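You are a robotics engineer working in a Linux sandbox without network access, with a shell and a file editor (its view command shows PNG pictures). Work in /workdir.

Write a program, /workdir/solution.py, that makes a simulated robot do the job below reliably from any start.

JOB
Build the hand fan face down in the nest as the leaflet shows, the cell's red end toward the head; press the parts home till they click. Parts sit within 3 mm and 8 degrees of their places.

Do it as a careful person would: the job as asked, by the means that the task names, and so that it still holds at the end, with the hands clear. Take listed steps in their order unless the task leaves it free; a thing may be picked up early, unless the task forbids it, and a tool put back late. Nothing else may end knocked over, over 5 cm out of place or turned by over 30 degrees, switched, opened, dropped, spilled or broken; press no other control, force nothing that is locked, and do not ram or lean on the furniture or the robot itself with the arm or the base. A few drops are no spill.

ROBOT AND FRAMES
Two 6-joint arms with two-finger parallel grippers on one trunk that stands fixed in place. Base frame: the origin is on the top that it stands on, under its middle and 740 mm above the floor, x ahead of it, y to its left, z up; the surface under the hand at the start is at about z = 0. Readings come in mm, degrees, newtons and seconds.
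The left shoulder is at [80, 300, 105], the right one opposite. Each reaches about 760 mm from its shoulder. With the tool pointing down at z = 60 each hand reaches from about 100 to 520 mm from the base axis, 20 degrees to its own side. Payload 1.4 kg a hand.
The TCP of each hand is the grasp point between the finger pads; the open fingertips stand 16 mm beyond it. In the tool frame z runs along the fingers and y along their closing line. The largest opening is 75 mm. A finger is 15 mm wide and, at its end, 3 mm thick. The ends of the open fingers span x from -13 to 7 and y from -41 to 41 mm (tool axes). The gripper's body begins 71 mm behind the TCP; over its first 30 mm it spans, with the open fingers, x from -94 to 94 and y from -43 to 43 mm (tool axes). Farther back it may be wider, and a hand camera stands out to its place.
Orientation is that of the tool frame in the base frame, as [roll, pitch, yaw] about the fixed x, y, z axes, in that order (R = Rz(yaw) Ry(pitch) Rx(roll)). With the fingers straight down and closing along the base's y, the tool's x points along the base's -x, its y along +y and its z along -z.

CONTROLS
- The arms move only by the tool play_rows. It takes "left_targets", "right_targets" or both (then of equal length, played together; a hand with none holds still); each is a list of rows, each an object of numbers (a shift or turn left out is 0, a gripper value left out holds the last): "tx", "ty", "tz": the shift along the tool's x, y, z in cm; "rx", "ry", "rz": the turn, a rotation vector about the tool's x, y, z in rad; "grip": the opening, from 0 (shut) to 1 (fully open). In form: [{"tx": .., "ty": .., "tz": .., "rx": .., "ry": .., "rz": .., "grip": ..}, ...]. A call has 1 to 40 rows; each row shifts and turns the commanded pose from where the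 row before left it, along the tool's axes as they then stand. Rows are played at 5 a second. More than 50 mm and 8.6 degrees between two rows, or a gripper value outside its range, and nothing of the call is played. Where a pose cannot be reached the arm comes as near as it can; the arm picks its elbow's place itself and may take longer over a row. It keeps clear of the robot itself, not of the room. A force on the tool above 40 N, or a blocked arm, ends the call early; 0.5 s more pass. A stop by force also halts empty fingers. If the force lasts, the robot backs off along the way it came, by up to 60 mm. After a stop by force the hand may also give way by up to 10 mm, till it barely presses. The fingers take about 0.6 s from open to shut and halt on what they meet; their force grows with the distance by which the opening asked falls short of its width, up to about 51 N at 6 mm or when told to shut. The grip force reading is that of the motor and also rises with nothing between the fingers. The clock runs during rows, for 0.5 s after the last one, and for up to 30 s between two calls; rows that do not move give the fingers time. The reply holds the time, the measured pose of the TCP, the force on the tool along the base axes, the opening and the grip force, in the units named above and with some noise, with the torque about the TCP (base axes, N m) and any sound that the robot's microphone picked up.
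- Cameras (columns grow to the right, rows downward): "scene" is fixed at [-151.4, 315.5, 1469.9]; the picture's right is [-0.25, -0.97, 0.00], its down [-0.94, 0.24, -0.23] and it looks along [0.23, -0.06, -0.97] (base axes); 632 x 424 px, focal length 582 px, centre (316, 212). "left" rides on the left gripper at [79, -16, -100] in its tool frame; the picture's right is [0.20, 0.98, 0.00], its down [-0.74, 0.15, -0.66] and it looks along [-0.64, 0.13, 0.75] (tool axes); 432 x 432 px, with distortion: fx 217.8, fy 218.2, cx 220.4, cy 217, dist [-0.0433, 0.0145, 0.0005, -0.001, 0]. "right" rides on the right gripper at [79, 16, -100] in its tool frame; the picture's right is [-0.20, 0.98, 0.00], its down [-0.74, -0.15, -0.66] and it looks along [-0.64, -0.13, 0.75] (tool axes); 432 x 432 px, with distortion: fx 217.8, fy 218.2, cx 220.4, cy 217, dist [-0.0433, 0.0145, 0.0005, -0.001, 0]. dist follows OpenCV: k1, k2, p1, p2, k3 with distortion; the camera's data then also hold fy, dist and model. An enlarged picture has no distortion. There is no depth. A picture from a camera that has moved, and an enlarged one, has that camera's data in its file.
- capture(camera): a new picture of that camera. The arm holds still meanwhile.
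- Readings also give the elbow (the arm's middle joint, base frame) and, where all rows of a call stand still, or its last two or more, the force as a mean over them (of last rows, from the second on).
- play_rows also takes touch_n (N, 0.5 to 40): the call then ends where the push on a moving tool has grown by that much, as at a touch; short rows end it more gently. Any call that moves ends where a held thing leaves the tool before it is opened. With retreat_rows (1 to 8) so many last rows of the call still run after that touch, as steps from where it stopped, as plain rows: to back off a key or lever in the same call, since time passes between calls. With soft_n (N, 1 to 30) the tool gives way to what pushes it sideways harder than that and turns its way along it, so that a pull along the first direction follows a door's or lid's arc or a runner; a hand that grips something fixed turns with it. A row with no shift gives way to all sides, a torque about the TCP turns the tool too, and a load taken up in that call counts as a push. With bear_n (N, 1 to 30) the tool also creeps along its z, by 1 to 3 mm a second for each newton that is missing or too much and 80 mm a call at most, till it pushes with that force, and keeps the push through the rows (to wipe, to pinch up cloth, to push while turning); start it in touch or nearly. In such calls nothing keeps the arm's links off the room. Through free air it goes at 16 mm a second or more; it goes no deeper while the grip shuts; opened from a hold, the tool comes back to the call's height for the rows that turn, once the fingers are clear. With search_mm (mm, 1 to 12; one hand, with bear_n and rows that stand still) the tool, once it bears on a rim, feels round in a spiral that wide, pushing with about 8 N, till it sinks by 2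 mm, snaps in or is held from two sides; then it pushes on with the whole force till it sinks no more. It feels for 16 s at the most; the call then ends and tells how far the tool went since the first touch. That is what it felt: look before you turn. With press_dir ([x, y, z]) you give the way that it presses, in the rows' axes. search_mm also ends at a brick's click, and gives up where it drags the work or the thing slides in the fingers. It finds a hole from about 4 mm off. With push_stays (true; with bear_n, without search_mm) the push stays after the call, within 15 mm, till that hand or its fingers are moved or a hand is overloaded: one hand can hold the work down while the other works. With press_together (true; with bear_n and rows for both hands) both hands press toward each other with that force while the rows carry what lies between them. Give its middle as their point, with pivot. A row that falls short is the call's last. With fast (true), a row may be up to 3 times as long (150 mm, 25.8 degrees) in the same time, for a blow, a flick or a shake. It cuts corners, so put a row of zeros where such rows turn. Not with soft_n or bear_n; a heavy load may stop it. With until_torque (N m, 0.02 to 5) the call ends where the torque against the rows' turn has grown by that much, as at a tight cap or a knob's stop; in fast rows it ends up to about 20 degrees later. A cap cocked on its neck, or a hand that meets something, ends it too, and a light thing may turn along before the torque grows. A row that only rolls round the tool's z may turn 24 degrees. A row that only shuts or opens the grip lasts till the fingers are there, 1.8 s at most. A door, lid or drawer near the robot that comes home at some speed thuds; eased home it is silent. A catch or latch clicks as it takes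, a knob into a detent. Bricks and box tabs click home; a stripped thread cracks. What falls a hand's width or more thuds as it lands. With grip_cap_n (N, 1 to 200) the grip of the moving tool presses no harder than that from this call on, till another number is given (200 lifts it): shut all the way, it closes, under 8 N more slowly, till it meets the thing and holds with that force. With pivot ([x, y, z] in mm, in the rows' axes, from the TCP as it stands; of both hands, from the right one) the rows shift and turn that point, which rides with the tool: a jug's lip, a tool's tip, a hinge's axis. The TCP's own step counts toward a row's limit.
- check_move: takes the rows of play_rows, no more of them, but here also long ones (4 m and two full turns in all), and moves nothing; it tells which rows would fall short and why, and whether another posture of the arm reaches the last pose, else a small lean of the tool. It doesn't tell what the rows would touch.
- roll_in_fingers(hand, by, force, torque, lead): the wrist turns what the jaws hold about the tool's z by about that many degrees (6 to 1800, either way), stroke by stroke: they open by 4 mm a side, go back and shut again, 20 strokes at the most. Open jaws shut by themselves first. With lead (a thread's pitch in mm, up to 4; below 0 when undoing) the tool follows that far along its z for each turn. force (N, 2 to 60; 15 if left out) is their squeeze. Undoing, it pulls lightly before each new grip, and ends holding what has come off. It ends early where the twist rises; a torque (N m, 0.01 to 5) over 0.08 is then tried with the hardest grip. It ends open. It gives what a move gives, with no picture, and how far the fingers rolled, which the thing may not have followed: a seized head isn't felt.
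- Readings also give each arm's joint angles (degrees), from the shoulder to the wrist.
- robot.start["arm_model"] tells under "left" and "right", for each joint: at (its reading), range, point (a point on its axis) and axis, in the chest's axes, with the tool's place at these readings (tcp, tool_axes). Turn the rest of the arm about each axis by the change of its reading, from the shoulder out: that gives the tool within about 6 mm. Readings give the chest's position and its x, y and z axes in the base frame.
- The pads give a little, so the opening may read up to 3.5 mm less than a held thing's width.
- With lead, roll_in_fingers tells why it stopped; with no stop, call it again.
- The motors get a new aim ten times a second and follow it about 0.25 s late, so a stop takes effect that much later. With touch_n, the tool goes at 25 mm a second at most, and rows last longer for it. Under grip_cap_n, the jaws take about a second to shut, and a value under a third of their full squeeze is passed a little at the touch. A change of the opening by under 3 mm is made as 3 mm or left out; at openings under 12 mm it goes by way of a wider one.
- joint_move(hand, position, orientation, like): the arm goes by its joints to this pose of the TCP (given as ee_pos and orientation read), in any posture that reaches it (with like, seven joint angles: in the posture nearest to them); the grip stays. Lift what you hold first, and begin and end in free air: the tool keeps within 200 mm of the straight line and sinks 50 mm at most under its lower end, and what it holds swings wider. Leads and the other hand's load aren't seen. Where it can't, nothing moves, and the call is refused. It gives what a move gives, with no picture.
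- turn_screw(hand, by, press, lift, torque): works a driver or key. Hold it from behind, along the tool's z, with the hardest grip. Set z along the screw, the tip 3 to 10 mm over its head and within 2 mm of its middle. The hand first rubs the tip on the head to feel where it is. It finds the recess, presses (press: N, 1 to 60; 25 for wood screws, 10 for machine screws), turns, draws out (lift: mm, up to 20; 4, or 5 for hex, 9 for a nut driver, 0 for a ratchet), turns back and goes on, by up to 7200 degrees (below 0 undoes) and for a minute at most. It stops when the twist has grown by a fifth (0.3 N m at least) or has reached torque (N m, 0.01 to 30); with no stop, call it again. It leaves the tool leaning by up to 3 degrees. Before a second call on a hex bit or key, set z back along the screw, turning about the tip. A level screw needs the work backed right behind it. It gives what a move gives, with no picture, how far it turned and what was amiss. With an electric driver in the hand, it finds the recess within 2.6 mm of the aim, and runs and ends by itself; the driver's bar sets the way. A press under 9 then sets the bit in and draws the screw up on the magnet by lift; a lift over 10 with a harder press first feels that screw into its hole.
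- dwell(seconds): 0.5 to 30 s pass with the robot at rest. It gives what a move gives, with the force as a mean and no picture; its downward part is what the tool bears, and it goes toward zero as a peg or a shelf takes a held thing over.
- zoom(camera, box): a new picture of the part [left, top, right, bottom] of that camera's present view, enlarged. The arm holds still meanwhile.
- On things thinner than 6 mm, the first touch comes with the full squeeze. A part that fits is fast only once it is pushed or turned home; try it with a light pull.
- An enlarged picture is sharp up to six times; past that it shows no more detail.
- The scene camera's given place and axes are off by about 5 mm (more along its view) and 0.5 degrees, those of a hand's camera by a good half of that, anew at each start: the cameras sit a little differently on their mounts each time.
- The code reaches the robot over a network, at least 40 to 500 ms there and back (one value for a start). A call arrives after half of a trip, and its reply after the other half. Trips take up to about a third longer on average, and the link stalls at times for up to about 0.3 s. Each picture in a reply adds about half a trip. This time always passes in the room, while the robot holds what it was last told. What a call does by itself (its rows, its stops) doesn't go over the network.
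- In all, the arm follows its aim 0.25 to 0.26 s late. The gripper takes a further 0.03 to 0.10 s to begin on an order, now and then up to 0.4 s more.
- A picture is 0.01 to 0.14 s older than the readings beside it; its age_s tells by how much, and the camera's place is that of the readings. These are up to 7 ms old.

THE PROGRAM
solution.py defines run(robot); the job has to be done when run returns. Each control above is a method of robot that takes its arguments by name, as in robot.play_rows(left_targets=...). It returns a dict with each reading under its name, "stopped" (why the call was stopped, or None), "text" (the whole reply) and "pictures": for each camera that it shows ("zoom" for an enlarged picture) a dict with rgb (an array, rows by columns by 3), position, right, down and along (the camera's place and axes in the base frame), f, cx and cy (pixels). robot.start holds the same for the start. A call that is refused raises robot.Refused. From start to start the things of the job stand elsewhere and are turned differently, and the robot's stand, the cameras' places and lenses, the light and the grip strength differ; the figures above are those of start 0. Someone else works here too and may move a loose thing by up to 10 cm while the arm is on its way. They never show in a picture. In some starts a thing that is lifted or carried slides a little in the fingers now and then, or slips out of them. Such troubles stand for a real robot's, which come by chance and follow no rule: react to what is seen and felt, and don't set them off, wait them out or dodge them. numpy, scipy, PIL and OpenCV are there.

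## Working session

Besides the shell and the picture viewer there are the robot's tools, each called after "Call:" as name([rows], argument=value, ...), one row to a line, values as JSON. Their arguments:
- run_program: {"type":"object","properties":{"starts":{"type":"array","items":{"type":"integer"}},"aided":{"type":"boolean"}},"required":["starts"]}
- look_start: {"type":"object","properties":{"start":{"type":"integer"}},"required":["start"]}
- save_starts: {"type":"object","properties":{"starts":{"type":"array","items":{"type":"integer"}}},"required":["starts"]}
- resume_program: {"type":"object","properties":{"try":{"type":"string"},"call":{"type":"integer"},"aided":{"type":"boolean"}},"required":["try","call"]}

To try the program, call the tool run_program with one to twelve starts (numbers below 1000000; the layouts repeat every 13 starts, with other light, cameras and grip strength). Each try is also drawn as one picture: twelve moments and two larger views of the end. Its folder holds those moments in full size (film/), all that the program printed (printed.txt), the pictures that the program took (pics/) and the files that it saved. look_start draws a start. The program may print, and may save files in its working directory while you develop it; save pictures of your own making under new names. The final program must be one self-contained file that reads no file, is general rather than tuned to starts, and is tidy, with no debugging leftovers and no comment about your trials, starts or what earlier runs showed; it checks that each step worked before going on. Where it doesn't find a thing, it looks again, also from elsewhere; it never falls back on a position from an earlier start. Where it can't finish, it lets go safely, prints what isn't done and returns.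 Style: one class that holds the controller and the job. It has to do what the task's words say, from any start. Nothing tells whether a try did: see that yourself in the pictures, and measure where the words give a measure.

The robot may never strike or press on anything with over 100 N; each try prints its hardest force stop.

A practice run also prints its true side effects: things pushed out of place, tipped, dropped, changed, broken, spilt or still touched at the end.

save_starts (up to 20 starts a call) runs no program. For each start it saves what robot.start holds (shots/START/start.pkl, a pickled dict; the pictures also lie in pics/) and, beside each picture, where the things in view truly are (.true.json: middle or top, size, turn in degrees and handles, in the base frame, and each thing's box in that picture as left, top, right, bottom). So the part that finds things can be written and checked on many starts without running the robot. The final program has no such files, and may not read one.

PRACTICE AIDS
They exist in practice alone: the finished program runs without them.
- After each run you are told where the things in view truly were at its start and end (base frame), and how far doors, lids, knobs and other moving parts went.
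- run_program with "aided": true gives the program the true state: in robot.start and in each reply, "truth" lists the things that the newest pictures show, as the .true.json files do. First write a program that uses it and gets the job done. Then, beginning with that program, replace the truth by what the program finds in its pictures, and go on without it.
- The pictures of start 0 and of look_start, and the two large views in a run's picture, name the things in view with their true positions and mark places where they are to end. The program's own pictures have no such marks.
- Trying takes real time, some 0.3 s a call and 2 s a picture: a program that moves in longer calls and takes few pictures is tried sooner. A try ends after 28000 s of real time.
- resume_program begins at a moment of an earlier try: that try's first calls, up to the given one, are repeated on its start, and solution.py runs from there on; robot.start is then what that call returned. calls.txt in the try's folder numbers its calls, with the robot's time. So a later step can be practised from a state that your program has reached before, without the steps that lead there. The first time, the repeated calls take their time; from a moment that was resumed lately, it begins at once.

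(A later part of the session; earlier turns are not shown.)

```bash
cd /workdir; cat src/f_find.py src/g_plan.py
```

```text
    # ------------------------------------------------------------ finding the parts

    def blobs(self, view):
        """Patches on the mat that nothing known accounts for, the largest first."""
        uv = np.stack(np.meshgrid(*map(np.arange, view.size)), -1)
        floor, bare = ground(view, uv), green(view)
        scale = view.f / max(np.linalg.norm(floor[len(uv) // 2, len(uv) // 2] - view.T[:3, 3]), 1)
        brush = round_kernel(int(np.clip(2.5 * scale, 2, 8)))
        hidden = screened(view)
        hidden[[0, -1]] = hidden[:, [0, -1]] = 1
        known = self.no_mat[cells(floor)] | (np.linalg.norm(floor - view.T[:3, 3], axis=-1) > 700)
        for shape, T in [(self.mast, np.eye(4)), *self.standing()]:
            known |= silhouette(view, shape, T)
        dark = view.smooth.max(2) < 110
        for arm in self.arms:
            known |= dark & (np.abs(floor[..., :2] - arm.base) < (42, 106)).all(-1)
        hidden, known = cv2.dilate(hidden, round_kernel(3)), cv2.dilate(known, brush)
        odd = cv2.morphologyEx(np.uint8(~bare) & ~(hidden | known), cv2.MORPH_OPEN, np.ones((2, 2)))
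        count, labels, stats, _ = cv2.connectedComponentsWithStats(cv2.morphologyEx(odd, cv2.MORPH_CLOSE, brush))
        found = []
        for k in 1 + np.flatnonzero(stats[1:, 4] > 20):
            mask = np.uint8(labels == k)
            centre, size = cv2.minEnclosingCircle(cv2.findNonZero(mask))
            point = ground(view, centre, 8)
            scale = pixels_per_mm(view, point)
            border = cv2.dilate(mask, round_kernel(2)) > mask
            sized = 6 < size / scale < 130 and stats[k, 4] / scale ** 2 > 60
            if sized and known[border].mean() < 0.45 and bare[border].mean() > 0.3:
                found.append(SimpleNamespace(mask=mask > 0, centre=centre, point=point, radius=size / scale,
                                             cut=hidden[border].mean() > 0.03))
        return sorted(found, key=lambda blob: -blob.radius)

    def locate(self, view, part, poses, radius, sigma=(5, 5, 1.5, 1, 1, 6), screens=(), tries=4):
        """The best fit of a part near one of the poses."""
        cell = max(0.7, part.radius / 35, 1.3 * part.shape.gleam)
        guesses = [T for T in search(view, part.shape, poses, radius, cell, screens, 4 * tries) if tinted(view, part, T)]
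        return best_fit(view, part.shape, guesses[:tries], sigma, 1.2 * cell, screens, count=600)

    def lying_at(self, part, point, rest, height):
        """Poses of a part at rest with its middle over the point, turned every way."""
        middle = apply(rest, part.middle)
        period = part.period if upright(rest) else 360
        step = 15 if period == 15 else int(np.clip(150 / part.radius, 4, 10))
        over = pose([*-middle[:2], 0]) @ rest
        return [pose([*point[:2], height]) @ spin("z", a) @ over for a in range(0, period, step)]

    def identify(self, view, blob):
        """Notes which thing the blob is and where that lies; tells whether it is a thing of the job."""
        bare, options = green(view), []
        for part in self.things.values():
            if part.name in self.built or not 0.6 < part.radius / blob.radius < 2:
                continue
            for rest in part.rests:
                point = ground(view, blob.centre, apply(rest, part.middle)[2])
                poses = self.lying_at(part, point, rest, 0)
                seen = self.locate(view, part, poses, 5 + 0.3 * part.radius, screens=self.fixed())
                if seen.met < 0.42 or abs(seen.T[2, 3] - rest[2, 3]) > 9:
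                    continue
                covered = silhouette(view, part.shape, seen.T)
                hull = cv2.fillConvexPoly(covered * 0, cv2.convexHull(cv2.findNonZero(covered)), 1)
                explained = cv2.dilate(hull, round_kernel(5))[blob.mask].mean()
                filled = 1 - bare[covered > 0].mean()
                print("   ", part.name, "%.2f %.2f %.2f z%.1f" % (seen.met, explained, filled, seen.T[2, 3] - rest[2, 3])) #D
                if explained > 0.7 and filled > 0.3:
                    options.append((seen.met + explained + filled / 2, part, at_height(view, part, seen.T, rest[2, 3])))
        if not options:
            return False
        score, part, T = max(options, key=lambda o: o[0])
        if part.name not in self.places or score > part.score - 0.15:
            self.places[part.name], part.score = T, score
            print("found", part.name, T[:3, 3], round(heading(T)), round(score, 2)) #D
        return True

    def fixed(self):
        return [(self.assembly, self.nest)]

    def scan(self, arm, tried):
        """Takes a wide look and a close one at everything new in it. What stays unclear is noted as a doubt."""
        view = self.look(arm)
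        self.note_mat(view, 650)
        self.remap()
        self.keep(view, "wide") #D
        for blob in self.blobs(view):
            if blob.cut or sum(np.linalg.norm(blob.point - point) < 12 for point in tried) > 2:
                self.doubts.append((blob.point, blob.radius))
                continue
            near = self.look(arm, blob.point, 1.25 * blob.radius + 15)
            self.keep(near, "blob") #D
            print("  blob", blob.point, round(blob.radius, 1)) #D
            tried.append(blob.point)
            close = [other for other in self.blobs(near) if np.linalg.norm(other.point - blob.point) < blob.radius]
            if close and not self.identify(near, close[0]):
                self.doubts.append((blob.point, blob.radius))
        if "pallet" in self.places:
            self.scan_pallet(arm, view)
        self.remap()
        for part in self.missing():
            if part.fell is not None and unscreened(view, part.near + grid([-30, 30], [-30, 30], [-15])).all():
                self.scan_heap(arm, part)

    def scan_pallet(self, arm, view):
        for point in apply(self.places["pallet"], grid(PEDESTALS, [0], [14])):
            missing = [part for part in self.missing() if part.name in ("cooler tile", "driver board", "wire loop")]
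            if not missing or any(np.linalg.norm(T[:3, 3] - point) < 10 for T in self.places.values()):
                continue
            self.doubts.append((point, 20))
            if unscreened(view, point + grid([-20, 20], [-20, 20], [0])).all():
                near = self.look(arm, point, 30)
                self.keep(near, "pedestal") #D
                fits = [(self.locate(near, part, self.lying_at(part, point, np.eye(4), 14), 8), part)
                        for part in missing]
                seen, part = max(fits, key=lambda f: f[0].met)
                print("  pedestal", [(f[1].name, round(float(f[0].met), 2)) for f in fits]) #D
                if seen.met > 0.46:
                    self.places[part.name], part.score = at_height(near, part, seen.T, 14), 2

    def scan_heap(self, arm, part):
        """Seeks a fallen part below where it fell: it may lie askew and on top of other things."""
        under = self.maps[0][cells(part.near + grid(range(-30, 31, 6), range(-30, 31, 6), [0]))]
        levels = np.unique(np.round(np.percentile(under[under < 80], (10, 50, 90)) / 8)) * 8
        view = self.look(arm, [*part.near[:2], levels.mean() + part.middle[2]], part.radius + 45)
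        self.keep(view, "heap " + part.name, near=part.near) #D
        nest_pose, _ = self.seat_in(view, part, np.eye(4), ())
        view = ignoring(view, [(self.assembly, nest_pose), *self.standing(without=("nest",))])
        lean, fell = min(20, 500 / part.radius), heading(part.fell)
        tilts = [spin("z", a) @ spin("x", lean) @ spin("z", -a) for a in range(0, 360, 60)]
        poses = [pose(apply(T, part.middle)) @ tilt @ pose(-apply(T, part.middle)) @ T
                 for rest in part.rests for level in levels for T in self.lying_at(part, part.near, rest, level)
                 if part.radius < 30 or abs(wrap(heading(T) - fell, part.period)) < 25 for tilt in [np.eye(4), *tilts]]
        seen = self.locate(view, part, poses, 40, (5, 5, 5, 8, 8, 6), tries=12)
        print("  heap", len(poses), seen.met, seen.T is not None and seen.T[:3].round(2).tolist()) #D
        if seen.met > 0.42:
            T = landed(view, part, seen.T, self.maps[0])
            print("  landed", T[:3, 3]) #D
            if abs(T[2, 3] - seen.T[2, 3]) < 7:
                self.places[part.name], part.score = T, 1.5
                self.remap()

    def missing(self):
        return [part for part in self.parts if part.name not in self.places and part.name not in self.built]

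    def explained(self, point):
        """Whether a part is known to lie at the point."""
        boxes = [(self.things[name], apply(inv(T), point)) for name, T in self.places.items()
                 if name != "pallet" or point[2] < 13]
        return any((np.abs(X - part.middle) < np.ptp(part.shape.V, axis=0) / 2 + 12).all() for part, X in boxes)

    def look_down_on(self, point, radius, before):
        """Brings a hand to where its camera sees the point steeply, and not from where it was seen before."""
        options = []
        for arm in self.arms:
            ring = point + min(radius + 10, 70) * np.array([(1, 0, 0), (0, 1, 0), (-1, 0, 0), (0, -1, 0)])
            for q in self.views_of(arm, ring, -0.15, 500):
                ray = (tool_pose(arm.build, q) @ arm.mount)[:3, 3] - point
                novelty = min([np.linalg.norm(ray + point - eye) for eye in before], default=150)
                merit = unit(ray)[2] - np.linalg.norm(ray) / 1500 + min(novelty, 150) / 500 - 0.1 * arm.parked
                options.append((merit, arm, tool_pose(arm.build, q)))
        for _, arm, T in sorted(options, key=lambda o: -o[0])[:3]:
            if self.reach(arm, T):
                self.grip(arm, 0)
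                return arm
        return None

    def clear_up(self, wanted, tried):
        """Takes a better look at each doubtful place, twice at most, till the wanted parts are found."""
        visits = []
        while self.doubts and len(visits) < 16 and any(part.name not in self.places for part in wanted):
            point, radius = self.doubts.pop(0)
            before = [eye for place, eye in visits if np.linalg.norm(place - point) < 45]
            if len(before) < 2 and not self.explained(point):
                print("doubt", point, radius) #D
                arm = self.look_down_on(point, radius, before)
                if arm:
                    visits.append((point, (self.hand(arm) @ arm.mount)[:3, 3]))
                    self.scan(arm, tried)
        self.doubts = []

    def survey(self):
        """Sweeps the hands' cameras over the bench till all parts are found."""
        tried = []
        for arm in self.arms:
            bearings = np.arange(-60, 101, 26) * arm.outward
            posts = [self.post(arm, b, 170, 150) for b in bearings]
            for T in posts + [self.post(arm, b, 250, 220, 24) for b in bearings[::-1]]:
                if self.missing() and self.airy(arm, joint_angles(arm.build, T), 12) and self.reach(arm, T):
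                    self.grip(arm, 0)
                    self.scan(arm, tried)
            self.doubts.sort(key=lambda doubt: np.linalg.norm(doubt[0] - self.nest[:3, 3]))
            self.clear_up(self.missing(), tried)

    def forget(self, part, point, fell=None):
        """Notes that a part has to be sought again, beginning at the point; it may have fallen from a pose."""
        part.near, part.fell = point, part.fell if fell is None else fell
        gone = [part.name]
        if point[2] > 10 and "pallet" in self.places and part.name in self.places:
            gone += [name for name, T in self.places.items() if name == "pallet" or abs(T[2, 3] - 14) < 0.1]
        self.places = {name: T for name, T in self.places.items() if name not in gone}

    def seek(self, part):
        """Looks for a part round where it last was, then all over the bench."""
        if part.near is not None:
            around = np.array([(0, 0), (80, 0), (0, 80), (-80, 0), (0, -80)])
            self.doubts = [(np.append(part.near[:2] + step, 8), 50) for step in around]
            self.clear_up([part], [])
        if part.name not in self.places and part.searches < 2:
            part.searches += 1
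            self.survey()
        if part.name not in self.places:
            raise RuntimeError("the %s is not to be seen" % part.name)

    # ------------------------------------------------------------ choosing hand and grasp

    def comfort(self, arm, T, opening):
        """How much room the arm has at a pose: 0 where it cannot be taken, 1 where there is plenty."""
        q = joint_angles(arm.build, T)
        over = self.eased(arm, raised(T, 45))
        joints = min(room_in_joints(q), room_in_joints(over))
        if joints < 2.5:
            return 0
        near = min(room_from_self(arm, q, T, opening), room_from_self(arm, over, raised(T, 45), opening))
        if near < 4:
            return 0
        body = next((share for margin, share in ((21, 1), (12, 0.8), (6, 0.4))
                     if self.body_room(arm, q, T, opening, margin) > 6), 0)
        tips = body and next((share for margin, share in ((6, 1), (3, 0.9), (1, 0.5))
                              if self.finger_room(T, opening, margin) > 1), 0)
        failures = sum(np.abs(offset(T, F) * [1, 1, 1, 40, 40, 40]).max() < 10 for F in self.failed)
        return 0.5 ** failures * body * tips * min(1, near / 15) * min(1, 0.6 + joints / 25) * (1 - abs(q[5]) / 900)

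    def best_turn(self, arm, part, T, grasp, opening):
        """The most comfortable of the poses that look the same as T, for this grasp."""
        turns = part.turns if upright(T) else [np.eye(4)]
        return max(((self.comfort(arm, T @ S @ grasp.pose, opening), T @ S) for S in turns), key=lambda o: o[0])

    def seat_of(self, part):
        return self.built[part.host] @ pose(part.seat)

    def puts(self, part):
        """Hands and grasps that can bring the part to its seat, with their comfort and the seat's turn."""
        self.remap(without=(part.name, "nest"))
        options = [(arm, grasp, *self.best_turn(arm, part, self.nest @ self.seat_of(part), grasp, grasp.width + 5))
                   for arm in self.arms for grasp in part.grasps]
        self.remap(without=(part.name,))
        return [(arm, grasp, ease * (1 - grasp.lean / 60), seat) for arm, grasp, ease, seat in options if ease]

    def direct(self, part, T, puts):
        """The best way from the pose T straight into the seat."""
        options = [SimpleNamespace(ease=ease * pick, part=part, arm=arm, grasp=grasp, start=start,
                                   seat=inv(self.nest) @ seat)
                   for arm, grasp, ease, seat in puts if upright(T)
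                   for pick, start in [self.best_turn(arm, part, T, grasp, grasp.opening)] if pick]
        return max(options, key=lambda o: o.ease, default=None)

    def side_grasps(self, part, leans, places=(6,)):
        """Grasps across a part that lies on its side, at these places along it and leaning toward its top."""
        lying = part.rests[1]
        grasps = [grasp for a, way in ((90, -1), (270, 1)) for z in places
                  for grasp in holds(apply(lying, [0, 0, z]) - [0, 0, 2], part.grasps[0].width, (a,),
                                     way * np.array(leans))]
        for grasp in grasps:
            grasp.pose = inv(lying) @ grasp.pose
        return grasps

    def free_spots(self, part, origin):
        """Bare places on the mat for a part, the handiest first."""
        bare = ndimage.binary_closing(self.mat, iterations=8) & (self.maps[0][::MAT_CELL, ::MAT_CELL] < 0)
        room = ndimage.distance_transform_edt(bare)[::5, ::5] * MAT_CELL - part.radius
        points = mat_points()[::5, ::5]
        merit = np.minimum(room, 40) * 6 - np.abs(np.linalg.norm(points[..., :2] - self.arms[0].base, axis=-1) - 260)
        merit -= 0.3 * sum(np.linalg.norm(points - T[:3, 3], axis=-1) for T in (origin, self.nest))
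        return points[room > 12][np.argsort(-merit[room > 12])]

    def relay(self, part, puts):
        """The best way to a spot on the mat from which the part gets on: upright, or in reach of a good grasp."""
        T, standing = self.places[part.name], part.rests[0]
        if upright(T) or len(part.rests) == 1:
            straight_down = [grasp for grasp in (*part.grasps, *part.handles) if not grasp.lean]
            ways = [([leaning(g, lean) for g in straight_down for lean in (0, 15, -15, 28, -28, 36)], standing, standing)]
        else:
            ways = [(self.side_grasps(part, [31]), spin("x", 26), standing),
                    (self.side_grasps(part, [0, 15, -15, 30, -30], (6, 10, 3)), part.rests[1], part.rests[1])]
        for grasps, held, rest in ways + [([narrowed(g) for g in grasps], held, rest) for grasps, held, rest in ways]:
            picks = [SimpleNamespace(ease=ease * (1 - grasp.lean / 90), part=part, arm=arm, grasp=grasp, start=start,
                                     seat=None)
                     for arm in self.arms for grasp in grasps
                     for ease, start in [self.best_turn(arm, part, T, grasp, grasp.opening)] if ease]
            for way in sorted(picks, key=lambda o: -o.ease)[:6]:
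                if self.choose_spot(part, way, held, rest, puts):
                    return way
        return None

    def choose_spot(self, part, way, held, rest, puts):
        """Adds to a way the pose in which the part is let go and the one in which it comes to rest."""
        options = []
        for spot in self.free_spots(part, way.start):
            if len(options) > 25:
                break
            for a in range(0, 360, 30):
                place = pose(spot) @ spin("z", a) @ pose([*-apply(rest, part.middle)[:2], 0])
                low = raised(place @ held, -apply(held, part.shape.V)[:, 2].min())
                ease = self.comfort(way.arm, low @ way.grasp.pose, way.grasp.opening)
                if ease > 0.5 and upright(rest):
                    onward = self.direct(part, place @ rest, puts)
                    options += [(ease * onward.ease, low, place @ rest)] if onward else []
                elif ease > 0.5:
                    onward = max(self.comfort(self.arms[0], place @ rest @ grasp.pose, grasp.opening)
                                 for grasp in self.side_grasps(part, [31]))
                    options += [(ease * onward, low, place @ rest)] if onward else []
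        if options:
            _, way.low, way.rest = max(options, key=lambda o: o[0])
        return bool(options)

    def fallen_in(self, part, T, puts):
        """The way for a part that already lies about in its seat, if it does."""
        for arm, grasp, ease, seat in sorted(puts, key=lambda put: -put[2]):
            for S in part.turns:
                miss = offset(seat, T @ S)
                if np.linalg.norm(miss[:2]) < 4 and miss[2] < 8 and abs(np.degrees(miss[5])) < 9:
                    del self.places[part.name]
                    return SimpleNamespace(ease=1, part=part, arm=arm, grasp=grasp, start=None,
                                           seat=inv(self.nest) @ seat)
        return None

    def plan(self, part):
        puts, T = self.puts(part), self.places[part.name]
        way = self.fallen_in(part, T, puts) or self.direct(part, T, puts)
        if way is None or way.ease < 0.12:
            way = self.relay(part, puts) or way
        self.remap()
        if way is None:
            raise RuntimeError("no grasp reaches the " + part.name)
        return way
```

```bash
cd /workdir; cat src/h_move.py src/z_run.py; cat dev/devlib.py dev/full.py mk
```

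```text
    # ------------------------------------------------------------ taking and setting down

    def sight(self, arm, part, T):
        """The pose of a loose part in a close look, if it still lies about at T."""
        view = self.look(arm, apply(T, part.middle), part.radius + 14)
        self.keep(view, "sight " + part.name) #D
        poses = [pose(T[:3, 3] + [0, 0, h], rot("z", a) @ T[:3, :3]) for a in (-4, 0, 4) for h in (-2, 1, 4)]
        tilt = 0.5 if part.fell is None else 3
        screens = self.fixed() * (part.fell is None)
        seen = self.locate(view, part, poses, 12, (4, 4, 2, tilt, tilt, 4), screens)
        if seen.met < 0.38:
            print("  sight failed", seen.met) #D
            return None
        expected = pose([*seen.T[:2, 3], T[2, 3]], rot("z", heading(seen.T @ inv(T))) @ T[:3, :3])
        free = seen.T[2, 3] - T[2, 3] #D
        seen = fit([(view, part.shape)], seen.T, (4, 4, 1.2, tilt, tilt, 4), 0.4, screens, expected)
        print("  sight", offset(T, seen.T) * [1, 1, 1, 57, 57, 57], seen.met, "r", np.linalg.norm(seen.T[:2, 3] - arm.base), "free z", free) #D
        return seen.T

    def regard(self, load, view, sigma):
        """Updates the pose of the held part from a picture, allowing for its having slid in the fingers."""
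        shape, hand = load.part.shape, self.hand(load.arm)
        expected, cell = hand @ load.pose, max(0.5, 1.3 * shape.gleam)
        guesses = [expected] + search(view, shape, [expected], 3, cell, keep=2)
        held = best_fit(view, shape, guesses, spread_of(sigma, hand), 0.6, expected=expected, bloom=0.1)
        slides = [hand @ pose([0, 0, TIP + z]) @ spin("y", a) @ pose([0, 0, -TIP]) @ load.pose
                  for z in (-3, 0, 3, 6) for a in range(-18, 19, 6)]
        slid = best_fit(view, shape, search(view, shape, slides, 9, cell),
                        spread_of((1.5, 0.5, 4, 2, 6, 2), hand), 0.8, bloom=0.1)
        seen = likelier(held, slid)
        before = load.pose #D
        if seen.met > 0.33:
            load.pose = inv(hand) @ seen.T
        print("  in hand", offset(before, load.pose) * [1, 1, 1, 57, 57, 57], held.met, held.gain, slid.met, slid.gain, "SLID" if seen is slid else "") #D

    def look_at_load(self, load, more):
        return self.look(load.arm, apply(self.hand(load.arm) @ load.pose, load.part.middle), load.part.radius + more)

    def depth_of(self, way, T):
        """How far the fingertips reach below the top of the part at T."""
        return apply(T, way.part.shape.V)[:, 2].max() - apply(T @ way.grasp.pose, [0, 0, TIP])[2] + way.grasp.lean / 9

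    def pick(self, way):
        """Goes to a loose part, takes a close look and takes it."""
        arm, part = way.arm, way.part
        self.failed.append(way.start @ way.grasp.pose)
        self.grip(arm, way.grasp.opening)
        self.travel(arm, raised(way.start @ way.grasp.pose, self.depth_of(way, way.start) + 18))
        seen = self.sight(arm, part, way.start)
        if seen is None:
            self.forget(part, way.start[:3, 3])
            raise RuntimeError("the %s is no longer where it was" % part.name)
        self.take(way, seen, 22)
        self.failed.pop()

    def take(self, way, T, lift):
        """Lowers the open fingers round the part at T, grips it and lifts it."""
        arm, part, grasp = way.arm, way.part, way.grasp
        goal = T @ grasp.pose
        above = raised(goal, self.depth_of(way, T) + 3)
        self.slide(arm, above)
        self.settle(arm, above, within=(2, 0.7, 0.7, 1.5), tries=3)
        self.slide(arm, raised(goal, 1), 6)
        self.settle(arm, goal, within=(0.35, 0.6, 0.6, 2), tries=5)
        before = self.hand(arm)
        there = np.linalg.norm(offset(goal, before)[:3]) < 3
        if there:
            self.grip(arm, 0, part.squeeze)
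        print("  grip", arm.width, grasp.width, "off", offset(goal, before)[:3], offset(goal, self.hand(arm))[:3]) #D
        if not (there and -5 < arm.width - grasp.width < 2):
            self.let_go(arm, grasp.opening, above[2, 3] - goal[2, 3] + 15)
            self.forget(part, T[:3, 3])
            raise RuntimeError("the fingers missed the " + part.name)
        way.pose, way.width = inv(before) @ T, arm.width
        way.pose[1, 3] = inv(grasp.pose)[1, 3]
        arm.load, part.fell = way, None
        self.places.pop(part.name, None)
        self.remap()
        self.slide(arm, raised(self.hand(arm), lift), 8)
        view = self.look_at_load(way, 8)
        self.keep(view, "held " + part.name) #D
        self.regard(way, view, (1.2, 0.3, 0.5, 1, 2, 2))

    def let_go(self, arm, width, rise):
        arm.load = None
        self.grip(arm, width)
        self.slide(arm, raised(self.hand(arm), rise), 8)

    def lay_aside(self, load):
        """Chooses a spot on the mat for a part that was meant for its seat."""
        puts, rest = self.puts(load.part), load.part.rests[0]
        self.remap()
        if not self.choose_spot(load.part, load, rest, rest, puts):
            raise RuntimeError("there is no room to set the %s down" % load.part.name)
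        self.failed.append(self.nest @ load.seat @ load.grasp.pose)
        load.seat = None

    def set_down(self, load):
        arm, part = load.arm, load.part
        self.travel(arm, raised(load.low @ inv(load.pose), 18))
        self.regard(load, self.look_at_load(load, 8), (0.15, 0.1, 0.15, 0.3, 0.5, 0.5))
        goal = load.low @ inv(load.pose)
        self.slide(arm, raised(goal, 1.5), 5)
        self.follow(arm, [self.dipped(arm, self.joints(arm), self.hand(arm)[2, 3] - goal[2, 3] + 0.8)])
        self.relax(arm)
        self.places[part.name] = load.rest
        self.let_go(arm, load.grasp.opening + 4, 30)
        self.remap()

    # ------------------------------------------------------------ fitting parts in

    def seat_in(self, view, part, seat, screens):
        """Poses of the nest and of a seat in it as this picture shows them, whatever is left of the arm's errors."""
        middle = pose(apply(inv(self.nest), ground(view, view.size / 2, 30)))
        shape = joined([(self.assembly, inv(middle))])
        expected = self.nest @ middle
        guesses = [expected] + search(view, shape, [raised(expected, h) for h in (-2, 0, 2)], 5, 0.7, screens, keep=2)
        seen = best_fit(view, shape, guesses, [1.5, 1.5, 1, 0.25, 0.25, 0.4], 1, screens, expected, 2500)
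        print("  nest", offset(expected, seen.T) * [1, 1, 1, 57, 57, 57], seen.met) #D
        nest_pose = work = seen.T @ inv(middle)
        if part.host != "nest":
            parts = joined([(self.things[name].shape, inv(middle) @ T)
                            for name, T in self.built.items() if name != "nest"])
            before = seen.T #D
            seen = fit([(view, parts)], seen.T, [0.5, 0.5, 0.2, 0.1, 0.1, 0.7], 0.7, screens, count=2000)
            print("  work", offset(before, seen.T) * [1, 1, 1, 57, 57, 57], seen.met) #D
            work = seen.T @ inv(middle)
        return nest_pose, work @ seat

    def aim(self, load, aside):
        """Pose of the seat, shifted a little along the hand's axes, as one picture shows it with the held part."""
        arm, part = load.arm, load.part
        view = self.look_at_load(load, 28)
        self.keep(view, "hover " + part.name) #D
        self.regard(load, view, (0.15, 0.1, 0.15, 0.3, 0.5, 0.5))
        nest, seat = self.seat_in(view, part, load.seat, [(part.shape, self.hand(arm) @ load.pose)])
        self.drawn(view, [(self.assembly, nest), (part.shape, self.hand(arm) @ load.pose)], "hover " + part.name) #D
        return pose([*self.hand(arm)[:2, :2] @ aside, 0]) @ seat

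    def lower_in(self, load, aside):
        """One try at lowering the held part into its seat; gives the height above the seat that it came to."""
        arm, part = load.arm, load.part

        def above(height):
            return raised(seat, height) @ inv(load.pose)

        def before(entry):
            return tool_pose(arm.build, self.dipped(arm, joint_angles(arm.build, above(entry - 0.5)), -2.5))

        def gap():
            return (inv(seat) @ self.hand(arm) @ load.pose)[:3, 3]

        seat, end = self.aim(load, aside), max(part.short, part.catch - 0.5)
        for entry in part.entries:
            self.slide(arm, before(entry), 5)
            seat = self.aim(load, aside)
            self.settle(arm, before(entry), load.pose[:3, 3])
            first = gap() #D
            self.follow(arm, [self.dipped(arm, self.joints(arm), gap()[2] - max(entry - 2.5, end))])
            print("  start", first, "dipped", gap()) #D
        height = np.inf
        while end + 1.5 < gap()[2] < height - 1:
            height = gap()[2]
            self.slide(arm, above(max(end, height - 4.5)), 3)
            print("  slid", gap()) #D
        if not part.short and gap()[2] < end + 3:
            self.bear(arm, above(end), load.pose[:3, 3], 2)
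        print("  lowered", gap(), arm.force) #D
        self.second_opinion(load, seat, seat) #D
        height = gap()[2]
        self.relax(arm)
        return height

    def insert(self, load):
        """Brings the held part into its seat, as deep as it goes lightly; tells whether it went in."""
        arm, part = load.arm, load.part
        self.travel(arm, raised(self.nest @ load.seat, part.entries[0] + 9) @ inv(load.pose))
        self.checkpoint("over " + part.name) #D
        for n, aside in enumerate([(0, 0), (0, 0), (1.1, 0), (-1.1, 0), (0, 0.8), (0, -0.8)]):
            height = self.lower_in(load, aside)
            if height < max(part.short + 0.8, part.catch, 1.5) + 1 + 0.2 * n or self.clicks > self.clicks_due():
                self.let_go(arm, load.grasp.width + 6, self.depth_of(load, np.eye(4)) + 10)
                return True
            self.slide(arm, raised(self.hand(arm), part.entries[0] + 7 - height), 5)
        return False

    def clicks_due(self):
        return sum(part.catch > 0 for part in self.parts if part.name in self.built)

    def inspect(self, arm, part, seat):
        """Poses, as the arm sees them now, of a seat and of the part that should be in it (None if not seen)."""
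        view = self.look(arm, apply(self.nest @ seat, part.middle), part.radius + 25)
        nest, seat = self.seat_in(view, part, seat, [(part.shape, self.nest @ seat)])
        screens, cell = [(self.assembly, nest)], max(0.5, 1.3 * part.shape.gleam)
        flat = best_fit(view, part.shape, [raised(seat, height) for height in (0, 2, 4)],
                        [0.4, 0.4, 3, 2, 2, 2], 1, screens, seat, bloom=0.1)
        lean = min(15, 300 / part.radius)
        poses = [raised(seat, height) @ spin("xy", tilt) for height in (3, 7)
                 for tilt in ((0, 0), (lean, 0), (-lean, 0), (0, lean), (0, -lean))]
        askew = best_fit(view, part.shape, search(view, part.shape, poses, 8, cell, screens),
                         [3, 3, 3, 8, 8, 6], 1, screens, bloom=0.1)
        seen = likelier(flat, askew)
        T = seen.T if seen.T[2, 3] > seat[2, 3] else at_height(view, part, seen.T, seat[2, 3])
        self.keep(view, "placed " + part.name, seat=seat, nest=nest) #D
        self.drawn(view, [(self.assembly, nest), (part.shape, seen.T)], "placed " + part.name) #D
        print("  placed", offset(np.eye(4), inv(seat) @ seen.T) * [1, 1, 1, 57, 57, 57], flat.met, flat.gain, askew.met, askew.gain, "ASKEW" if seen is askew else "") #D
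        return seat, T if seen.met > 0.27 else None

    def poise(self, arm, part, seat, presses):
        """Brings the fingertips over a part, ready to press it; gives their pose in the seat's frame."""
        self.remap(without=("nest",))
        _, T, hold = max(((*self.best_turn(arm, part, self.nest @ seat, hold, hold.width), hold) for hold in presses),
                         key=lambda o: o[0] - np.linalg.norm(offset(self.hand(arm), o[1] @ o[2].pose)[3:]) / 20)
        self.remap(also=[(part.shape, raised(self.nest @ seat, 4))])
        self.travel(arm, raised(T @ hold.pose, 28))
        self.grip(arm, hold.width)
        return inv(self.nest @ seat) @ T @ hold.pose

    def push(self, arm, goal, most):
        """Presses with the fingertips, harder and harder till it clicks or the force is at its most."""
        self.slide(arm, raised(goal, 5), 5)
        self.settle(arm, raised(goal, 5), within=(1, 0.5, 0.5, 2))
        self.slide(arm, goal, 3)
        for force in range(4, most + 1, 5):
            if not self.bear(arm, goal, (0, 0, TIP), force) or self.clicks > self.clicks_due():
                break
        print("  push", force, offset(goal, self.hand(arm))[:3], arm.force) #D
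        self.relax(arm)
        self.slide(arm, raised(self.hand(arm), 18), 8)

    def centre(self, way, seat):
        """Pinches from all sides, just above the guides, to nudge a part that has stayed on them into the seat."""
        arm, part = way.arm, way.part
        level = raised(seat, part.entries[0] + 0.8 - apply(way.grasp.pose, [0, 0, TIP])[2])
        poses = [level @ S @ way.grasp.pose for S in part.turns]
        for pair in (poses[::2], poses[1::2]):
            T = max(pair, key=lambda T: room_in_joints(joint_angles(arm.build, T)))
            self.grip(arm, way.grasp.width + 12)
            self.travel(arm, raised(T, 22))
            self.slide(arm, raised(T, 1), 6)
            self.settle(arm, T, within=(0.4, 0.4, 0.4, 2))
            self.grip(arm, way.grasp.width + 0.6, 8)
            self.let_go(arm, way.grasp.width + 6, 22)

    def drive_home(self, way):
        """Checks the part in its seat and presses it till it clicks; gives its pose in the nest, if it is home.

        A part that will not go home is taken out again."""
        arm, part = way.arm, way.part
        for n in range(4):
            press = self.poise(arm, part, way.seat, part.presses[n % len(part.presses)])
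            seat, T = self.inspect(arm, part, way.seat)
            clicked = self.clicks > self.clicks_due()
            if T is None:
                break
            miss = offset(np.eye(4), inv(seat) @ T)
            aside, height, tilt = np.linalg.norm(miss[:2]), miss[2], np.degrees(np.linalg.norm(miss[3:5]))
            turned_off = abs(np.degrees(miss[5])) > part.twist and part.period > 15
            down = aside < 1.8 and height < 1.8 and tilt < 5 and not turned_off
            if clicked or down and (not part.catch or n == 3):
                return way.seat @ spin("z", np.degrees(miss[5]))
            if part.short and aside < 5 and n < 2:
                print("centre") #D
                self.centre(way, seat)
            elif aside > 2.5 or tilt > 20 or turned_off or n == 3:
                self.grip(arm, way.grasp.width + 6)
                self.take(way, T, part.entries[0] + 10)
                return None
            else:
                self.push(arm, seat @ pose(miss[:3]) @ press, (29 if n else 24) if part.catch else 9)
            if self.clicks > self.clicks_due():
                return way.seat @ spin("z", np.degrees(miss[5]))
        self.forget(part, apply(seat, part.middle), seat)
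        raise RuntimeError("the %s is not in its seat" % part.name)

    def advance(self, part):
        """Takes the part a stage further: to a better spot on the mat, or home."""
        way = next((arm.load for arm in self.arms if arm.load), None)
        if way is None:
            if part.name not in self.places:
                self.seek(part)
            way = self.plan(part)
            print("plan", part.name, way.arm.side, "direct" if way.seat is not None else "relay", round(way.ease, 2), way.grasp.lean) #D
            if way.start is not None:
                self.pick(way)
        if way.arm.load and way.seat is not None and not self.insert(way):
            self.lay_aside(way)
        if way.seat is None:
            self.set_down(way)
            return
        home = self.drive_home(way)
        if home is not None:
            self.built[part.name] = home
            self.assembly = joined([(self.assembly, np.eye(4)), (part.shape, home)])
            self.clicks, self.failed = self.clicks_due(), []
        self.remap()

    def build_in(self, part):
        trouble = "the %s does not go home" % part.name
        part.searches = 0
        for _ in range(8):
            try:
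                self.advance(part)
            except (RuntimeError, self.robot.Refused) as error:
                trouble = error
                print("TROUBLE", error) #D
                self.checkpoint("trouble") #D
                self.remap()
            if part.name in self.built:
                self.checkpoint("built " + part.name) #D
                return
        raise RuntimeError(trouble)

    # ------------------------------------------------------------ the whole job

    def withdraw(self, arm):
        """Sets down what the hand still holds and takes the hand out of the way."""
        if arm.load:
            if arm.load.seat is not None:
                self.lay_aside(arm.load)
            self.set_down(arm.load)
        if not arm.parked:
            self.park(arm)

    def run(self):
        try:
            self.get_ready()
            self.checkpoint("ready") #D
            self.survey()
            self.checkpoint("surveyed") #D
            for part in self.parts:
                self.build_in(part)
        except (RuntimeError, self.robot.Refused) as error:
            print("Stopped: %s." % error)
        for arm in self.arms:
            try:
                self.withdraw(arm)
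            except (RuntimeError, self.robot.Refused) as error:
                print("The %s hand is not clear: %s." % (arm.side, error))
        left = [part.name for part in self.parts if part.name not in self.built]
        print("Not built in: %s." % ", ".join(left) if left else "The fan is built.")


def run(robot):
    FanBuilder(robot).run()


import json, os, pickle, time, re, sys
np.set_printoptions(precision=2,suppress=True,linewidth=170)
NAMES={'front housing':'front housing','ceramic cooler tile':'cooler tile','round grille':'grille','copper heat sink':'heat sink','small motor':'motor','small rotor':'rotor','bare frame':'frame','driver board':'driver board','banded cell':'cell','cell clamp':'cell clamp','wire loop':'wire loop','open back shell':'back shell','trim ring':'trim ring','parts pallet':'pallet'}
def save(name,view,**extra):
    os.makedirs('my',exist_ok=True)
    cv2.imwrite(f'my/{name}.png',view.rgb[...,::-1])
    json.dump(dict(f=view.f,cx=view.c[0]+.5,cy=view.c[1]+.5,cam=view.T)|extra,open(f'my/{name}.json','w'),default=lambda x:x.tolist())
def start_no(): return int(re.search(r'start(\d+)',os.getcwd()).group(1))
def truth():
    j=json.load(open(f'/workdir/shots/{start_no()%13}/pics/000_scene.true.json'));return {NAMES.get(t['name'],t['name']):t for t in j['things']}
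_print=print
def print(*a,show=False):
    with open('log.txt','a') as f: _print(*[round(x,2) if isinstance(x,float) else x for x in a],file=f)
    if show: _print(*a)
class Counted:
    pics,most=0,90
    def __init__(s,r,n=0): s.r,s.n,s.start,s.Refused=r,n,r.start,r.Refused
    def __getattr__(s,k):
        f=getattr(s.r,k)
        def g(**kw):
            s.n+=1;s.pics+=k=='zoom'
            if s.pics>s.most: print('Stopped: DEV LIMIT');raise SystemExit
            return f(**kw)
        return g
def keep(self,view,name,**extra):
    if view.screens: extra|=dict(hand=view.screens[0][1],w=min(self.arms,key=lambda a:np.linalg.norm(self.hand(a)[:3,3]-view.T[:3,3])).width)
    save('%04d_%s'%(self.robot.n,name.replace(' ','_')),view,**extra)
def heard(self,reply,only=False):
    if only and 'heard' not in reply['text']: return
    odd=[l for l in reply['text'].split('\n') if l and not re.match(r'(time|left_|right_|chest|stops so far|\w+ joints allow)',l)]
    if odd or reply['stopped']: print('  #%d'%self.robot.n,reply['stopped'] or '',' | '.join(odd)[:260])
def checkpoint(self,name,way=None):
    if name.startswith(('built','surveyed','ready')): self.robot.pics=0
    d={k:v for k,v in self.__dict__.items() if k not in('robot','maps','no_mat','mast','parts','things','assembly')}
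    d['way']=way;d['notes']={n:{k:v for k,v in vars(p).items() if k in('score','near','fell')} for n,p in self.things.items()}
    d['arms']=[SimpleNamespace(**vars(A)|dict(load=A.load and SimpleNamespace(**vars(A.load)|dict(part=SimpleNamespace(name=A.load.part.name),arm=None)))) for A in self.arms];d['nest_sights']=[]
    pickle.dump((self.robot.n,d,self.robot.start),open('cp_%04d_%s.pk'%(self.robot.n,name.replace(' ','_')),'wb'));print('== checkpoint',self.robot.n,name,'t %.0f cpu %.0f'%(time.time()-T0,time.process_time()))
def drawn(self,view,items,name):
    im=cv2.resize(view.rgb[...,::-1],None,fx=1.5,fy=1.5,interpolation=cv2.INTER_CUBIC)
    for k,(sh,T) in enumerate(items):
        e,s=visible(view,sh,T,[i for i in items if i[0] is not sh],[1500,400][k>0])
        for p in (project(view,apply(T,on_edges(sh,e,s)[0]))+.5)*1.5-.5: cv2.circle(im,tuple(np.int32(p*16)),12,[(0,255,255),(0,0,255)][k>0],-1,cv2.LINE_AA,4)
    os.makedirs('ov',exist_ok=True);cv2.imwrite('ov/%04d_%s.jpg'%(self.robot.n,name.replace(' ','_')),im)
FanBuilder.drawn=drawn
T0=time.time()
FanBuilder.keep,FanBuilder.heard,FanBuilder.checkpoint=keep,heard,checkpoint
def restore(robot,path):
    n,d,start=pickle.load(open(path,'rb'));R=Counted(robot,n);R.start=start;J=FanBuilder(R);J.__dict__.update(d)
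    for n,p in J.things.items(): vars(p).update(J.notes[n])
    for A in J.arms:
        if A.load: A.load.part=J.things[A.load.part.name];A.load.arm=A
    J.assembly=joined([(nest() if k=='nest' else J.things[k].shape,T) for k,T in J.built.items()]);J.remap();return J
def second_opinion(self,load,seat,nest):
    arm,part=load.arm,load.part
    view=self.look_at_load(load,20);P=self.hand(arm)@load.pose
    self.keep(view,'lowered '+part.name,seat=seat,nest=nest,part=P)
    nest2,seat2=self.seat_in(view,part,load.seat,[(part.shape,P)])
    f=fit([(view,part.shape)],P,spread_of((.3,.2,.5,.5,1,1),self.hand(arm)),.6,[(self.assembly,nest2)],bloom=.1)
    self.drawn(view,[(self.assembly,nest2),(part.shape,f.T)],'lowered '+part.name)
    H=inv(pose(R=self.hand(arm)[:3,:3]@DOWN[:3,:3]))[:3,:3]
    print('  visual gap',H@(f.T[:3,3]-seat2[:3,3]),'encoder',H@(P[:3,3]-seat[:3,3]),'yaw %.1f'%heading(inv(seat2)@f.T),f.met)
FanBuilder.second_opinion=second_opinion
def run(robot):
    J=FanBuilder(Counted(robot))
    try: J.run()
    except SystemExit: _print('LIMIT')
    except Exception:
        import traceback;print(traceback.format_exc());_print('CRASH')
    _print(len(J.built)-1,'built')
#!/bin/sh
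# mk body.py : dev build (with #D lines, devlib, body).  mk : final build
cd /workdir
if [ -n "$1" ]; then cat src/[a-y]_*.py dev/devlib.py $1 > solution.py; else cat src/[a-z]_*.py | grep -v '#D$' > solution.py; fi
python3 -m py_compile solution.py && echo built
```

```bash
cd /workdir; cat dev/cases.py tmp/an2.py tmp/an3.py dev/off.py dev/fake.py tmp/ed.py dev/res.sh; ls runs | tail -20
```

```text
# picks(runs) -> list of picks with their pictures and the poses before / after the first look
import re
num=lambda s:np.array([float(x) for x in re.findall(r'-?\d+\.\d*',s)])
def picks(pattern):
    for d in sorted(glob.glob(pattern)):
        L=[l.rstrip() for l in open(d+'/log.txt') if 'settle' not in l and '#' not in l]
        for i,l in enumerate(L):
            m=re.match(r'== checkpoint (\d+) over (.*) t ',l)
            if not m or not L[i-1].startswith('  in hand'): continue
            n,name=int(m[1]),m[2].replace(' ','_');cp=f'{d}/cp_{n:04d}_over_{name}.pk'
            _,D,start=pickle.load(open(cp,'rb'));A=next(a for a in D['arms'] if a.load)
            files=sorted(glob.glob(d+'/my/*.png'));no=lambda f:int(os.path.basename(f)[:4])
            earlier=[f for f in files if no(f)<=n];later=[]
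            for f in files:
                if no(f)>n:
                    if not re.search('hover|lowered',f): break
                    later.append(f)
            o=num(L[i-1])[:6]/[1,1,1,57,57,57];after=A.load.pose
            before=pose(after[:3,3]-o[:3],turn(-o[3:])@after[:3,:3])
            yield SimpleNamespace(run=d,n=n,name=m[2],cp=cp,arm=A,D=D,after=after,before=before,held=earlier[-1],sight=earlier[-2] if L[i-3].startswith('  sight') else None,later=later,slid='SLID' in L[i-1],sightline=L[i-3],grasp=A.load.grasp)
exec(open('dev/off.py').read());exec(open('dev/cases.py').read())
import sys,multiprocessing as mp
P={p.name:p for p in new_parts()}
def both(view,hand,shape,lp,sigma):
    expected, cell = hand @ lp, max(0.5, 1.3 * shape.gleam)
    guesses = [expected] + search(view, shape, [expected], 2*sigma[0]+.5, cell, keep=2)
    held = best_fit(view, shape, guesses, spread_of(sigma, hand), 0.6, expected=expected, bloom=0.1)
    slides = [hand @ pose([0, 0, TIP - 3 + z]) @ spin("y", a) @ pose([0, 0, 3 - TIP]) @ lp
              for z in np.arange(-3, 8, 1.5) for a in range(-42, 43, 6)]
    slid = best_fit(view, shape, search(view, shape, slides, 0.6, cell),
                    spread_of((0.6, 0.2, 1, 1, 4, 1.5), hand), 0.8, bloom=0.1)
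    return held,slid
def one(c):
    out=[];part=P[c.name];lp=c.before.copy();lp[2,3]-=.4
    if not c.sight: return out
    for k,f in enumerate([c.held]+c.later[:3]):
        v=myview(f);H=v.j['hand']
        held,slid=both(v,H,part.shape,lp,(1.5,.3,.5,1,2,2) if k==0 else (0.15, 0.1, 0.15, 0.3, 0.5, 0.5))
        o=offset(inv(H)@held.T,inv(H)@slid.T)*[1,1,1,57,57,57]
        out.append((c.run[-2:],os.path.basename(f),held.met,held.gain,slid.met,slid.gain,o))
        if held.met>.3: lp=inv(H)@held.T
    return out
if __name__=='__main__':
    R=sum(mp.Pool(2).map(one,list(picks('runs/036_*'))),[])
    pickle.dump(R,open('tmp/an2.pk','wb'));print(len(R))
    for r in R:
        if (r[4]>r[2]+.04 or r[2]<.42) and (np.linalg.norm(r[6][:3])>1 or abs(r[6][4])>4 or r[2]<.42): print(r[0],r[1][:-4].ljust(26),'%.2f %4.0f | %.2f %4.0f'%r[2:6],r[6].round(1))
exec(open('dev/off.py').read());exec(open('dev/cases.py').read())
P={p.name:p for p in new_parts()}
def draw(v,items,size=460,crop=None):
    im=cv2.resize(v.rgb[...,::-1],None,fx=2,fy=2,interpolation=cv2.INTER_CUBIC)
    for k,(sh,T) in enumerate(items):
        e,s=outline(sh,apply(inv(T),v.T[:3,3]),90)
        for p in (project(v,apply(T,on_edges(sh,e,s)[0]))+.5)*2-.5: cv2.circle(im,tuple(np.int32(p*16)),28,[(0,0,255),(0,255,255)][k],-1,cv2.LINE_AA,4)
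    if crop is not None:
        c=project(v,crop[0])*2;h=crop[1]*pixels_per_mm(v,crop[0])*2;im=cv2.getRectSubPix(im,(int(2*h),int(2*h)),tuple(map(float,c)))
    return cv2.resize(im,(size,size),interpolation=cv2.INTER_AREA)
if __name__=='__main__':
  rows=[]
  for c in picks('runs/036_*'):
    if c.name!='wire loop' or not c.sight or (c.run[-2:]=='15' and c.n>700): continue
    sh=P[c.name].shape;row=[]
    sv=myview(c.sight);row.append(draw(sv,[],370))
    for f in [c.held]+c.later[1:2]:
        v=myview(f);H=v.j['hand'];row.append(draw(v,[(sh,H@c.before)],370,(apply(H@c.before,[0,2,2]),22)))
    rows.append(np.vstack(row));print(c.run,c.grasp.lean)
  cv2.imwrite('tmp/m.png',np.hstack(rows))
# offline access to a checkpoint: J=off(path)
import glob,types
exec(''.join(open(f).read() for f in sorted(glob.glob('/workdir/src/[a-y]_*.py')))+open('/workdir/dev/devlib.py').read())
print=_print
def off(path):
    n,d,start=pickle.load(open(path,'rb'))
    return restore(types.SimpleNamespace(start=start,Refused=Exception),path)
def myview(png):
    j=json.load(open(png[:-4]+'.json'));v=as_view(dict(rgb=cv2.imread(png)[...,::-1],f=j['f'],cx=j['cx'],cy=j['cy']),np.array(j['cam']))
    if 'hand' in j: v.screens=[(gripper(j['w'],1.0),np.array(j['hand']))]
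    v.j={k:np.array(x) for k,x in j.items()};return v
# planner-only dry run from a 'surveyed' checkpoint:  fake.py cp.pk [seed...]   (seed>0: parts shuffled by up to 100 mm and turned)
exec(open('/workdir/dev/off.py').read())
import io,contextlib
class Fake(FanBuilder):
    rows=0
    def follow(s,arm,path):
        for q in path:
            if room_in_joints(q)<-1.5: s.notes_.append('LIMIT%s'%np.round(q));break
        s.rows+=len(path);arm.q=path[-1]-arm.errors-arm.play;return True
    def settle(s,arm,T,*a,**k): return s.follow(arm,[joint_angles(arm.build,T)])
    def grip(s,arm,width,force=200): arm.width=width if force==200 and width>0 or not s.taking else s.taking
    taking=0
    def take(s,way,T,lift):
        s.taking=way.grasp.width;FanBuilder.take(s,way,T,lift);s.taking=0
    def sight(s,arm,part,T): return T
    def regard(s,*a): pass
    def look_at_load(s,*a): pass
    def relax(s,*a): pass
    def keep(s,*a,**k): pass
    def checkpoint(s,*a,**k): pass
    def lower_in(s,load,aside):
        s.slide(load.arm,raised(s.nest@load.seat,load.part.short)@inv(load.pose));return 0
    def inspect(s,arm,part,seat): return s.nest@seat,s.nest@seat
    def push(s,arm,goal,most):
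        s.slide(arm,goal);s.slide(arm,raised(goal,18));s.clicks+=1
    def seek(s,part): raise RuntimeError('unknown '+part.name)
    def detour(s,*a):
        t=time.process_time();r=FanBuilder.detour(s,*a);s.notes_.append('detour%d:%s/%.0fs'%(a[-1],len(r) if r else None,time.process_time()-t));return r
def dry(path,seed):
    global print
    J=off(path);J.__class__=Fake;J.notes_=[];rng=np.random.default_rng(seed)
    tr={NAMES.get(t['name'],t['name']):t for t in json.load(open('/workdir/shots/%d/pics/000_scene.true.json'%(int(re.search(r'start(\d+)',path)[1])%13)))['things']}
    for p in [J.things['pallet']]+J.missing():
        if p.name in tr and p.name not in J.places:
            t=tr[p.name];J.places[p.name]=J.lying_at(p,np.array(t['centre']),p.rests[-1],t['foot_top_z'][0] if t['foot_top_z'][0]>8 else 0)[0]
            c=apply(J.places[p.name],p.middle);J.places[p.name]=pose(c)@spin('z',t['yaw'])@pose(-c)@J.places[p.name]
    J.remap()
    if seed:
        for name in rng.permutation([n for n,T in J.places.items() if n!='pallet' and abs(T[2,3]-14)>.1]):
            p=J.things[name];T0=J.places[name];J.remap(without=(name,));c=apply(T0,p.middle)*[1,1,0]
            for _ in range(50):
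                T=pose(c+np.r_[rng.uniform(-75,75,2),0])@spin('z',rng.uniform(0,360))@pose(-c)@T0
                V=apply(T,p.shape.V)
                if J.maps[21][cells(V)].max()<0 and V[:,0].min()>10 and V[:,0].max()<470 and min(np.linalg.norm(T[:2,3]-a.base) for a in J.arms)>130: J.places[name]=T;break
        J.remap()
    out=[];t0=time.process_time()
    def print(*a,**k):
        if a and a[0]=='plan': J.notes_.append(a[3][0].upper()+a[2][0]+('(%.2f)'%a[4] if a[4]<.3 else ''))
        if a and a[0]=='TROUBLE': J.notes_.append('<<%s>>'%a[1])
    for p in J.parts:
        J.notes_=[];T=J.places.get(p.name)
        if T is None: J.notes_=['?']
        else:
            try: J.build_in(p)
            except RuntimeError: J.notes_=J.notes_[:4]+['FAIL at %s r%d'%(np.round(apply(T,p.middle)[:2]),min(np.linalg.norm(apply(T,p.middle)[:2]-a.base) for a in J.arms))]
        if p.name not in J.built:
            J.built[p.name]=J.seat_of(p);J.places.pop(p.name,None);J.assembly=joined([(J.assembly,np.eye(4)),(p.shape,J.built[p.name])]);J.clicks=J.clicks_due()
            for A in J.arms: A.load=None
            J.remap()
        out.append(p.name.split()[-1]+':'+' '.join(J.notes_))
    _print(path.split('/')[1],seed,'cpu %.0f'%(time.process_time()-t0),' | '.join(out),flush=True)
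if __name__=='__main__':
    for path in [a for a in sys.argv[1:] if not a.isdigit()]:
        for seed in [int(a) for a in sys.argv[1:] if a.isdigit()] or [0]: dry(path,seed)
def sub(f,a,b):
    f='/workdir/src/'+f;s=open(f).read();assert s.count(a)==1,(f,a,s.count(a));open(f,'w').write(s.replace(a,b))
def between(f,a,b,new):
    f='/workdir/src/'+f;s=open(f).read();assert s.count(a)==1,(f,a,s.count(a));i=s.index(a);j=s.index(b,i+1) if b else len(s);open(f,'w').write(s[:i]+new+s[j:])
#!/bin/sh
# res.sh checkpoint.pk nparts [python line] : resume body building the next nparts
cat > /workdir/tmp/body.py <<Y
def run(robot):
    J=restore(robot,'$(realpath $1)')
    $3
    for part in [p for p in J.parts if p.name not in J.built][:$2]:
        J.build_in(part)
Y
/workdir/mk tmp/body.py
033_start15
033_start16
033_start17
033_start18
033_start19
033_start20
034_start19
035_start19
036_start13
036_start14
036_start15
036_start16
036_start17
036_start18
036_start19
036_start20
036_start21
036_start22
036_start23
036_start24
```

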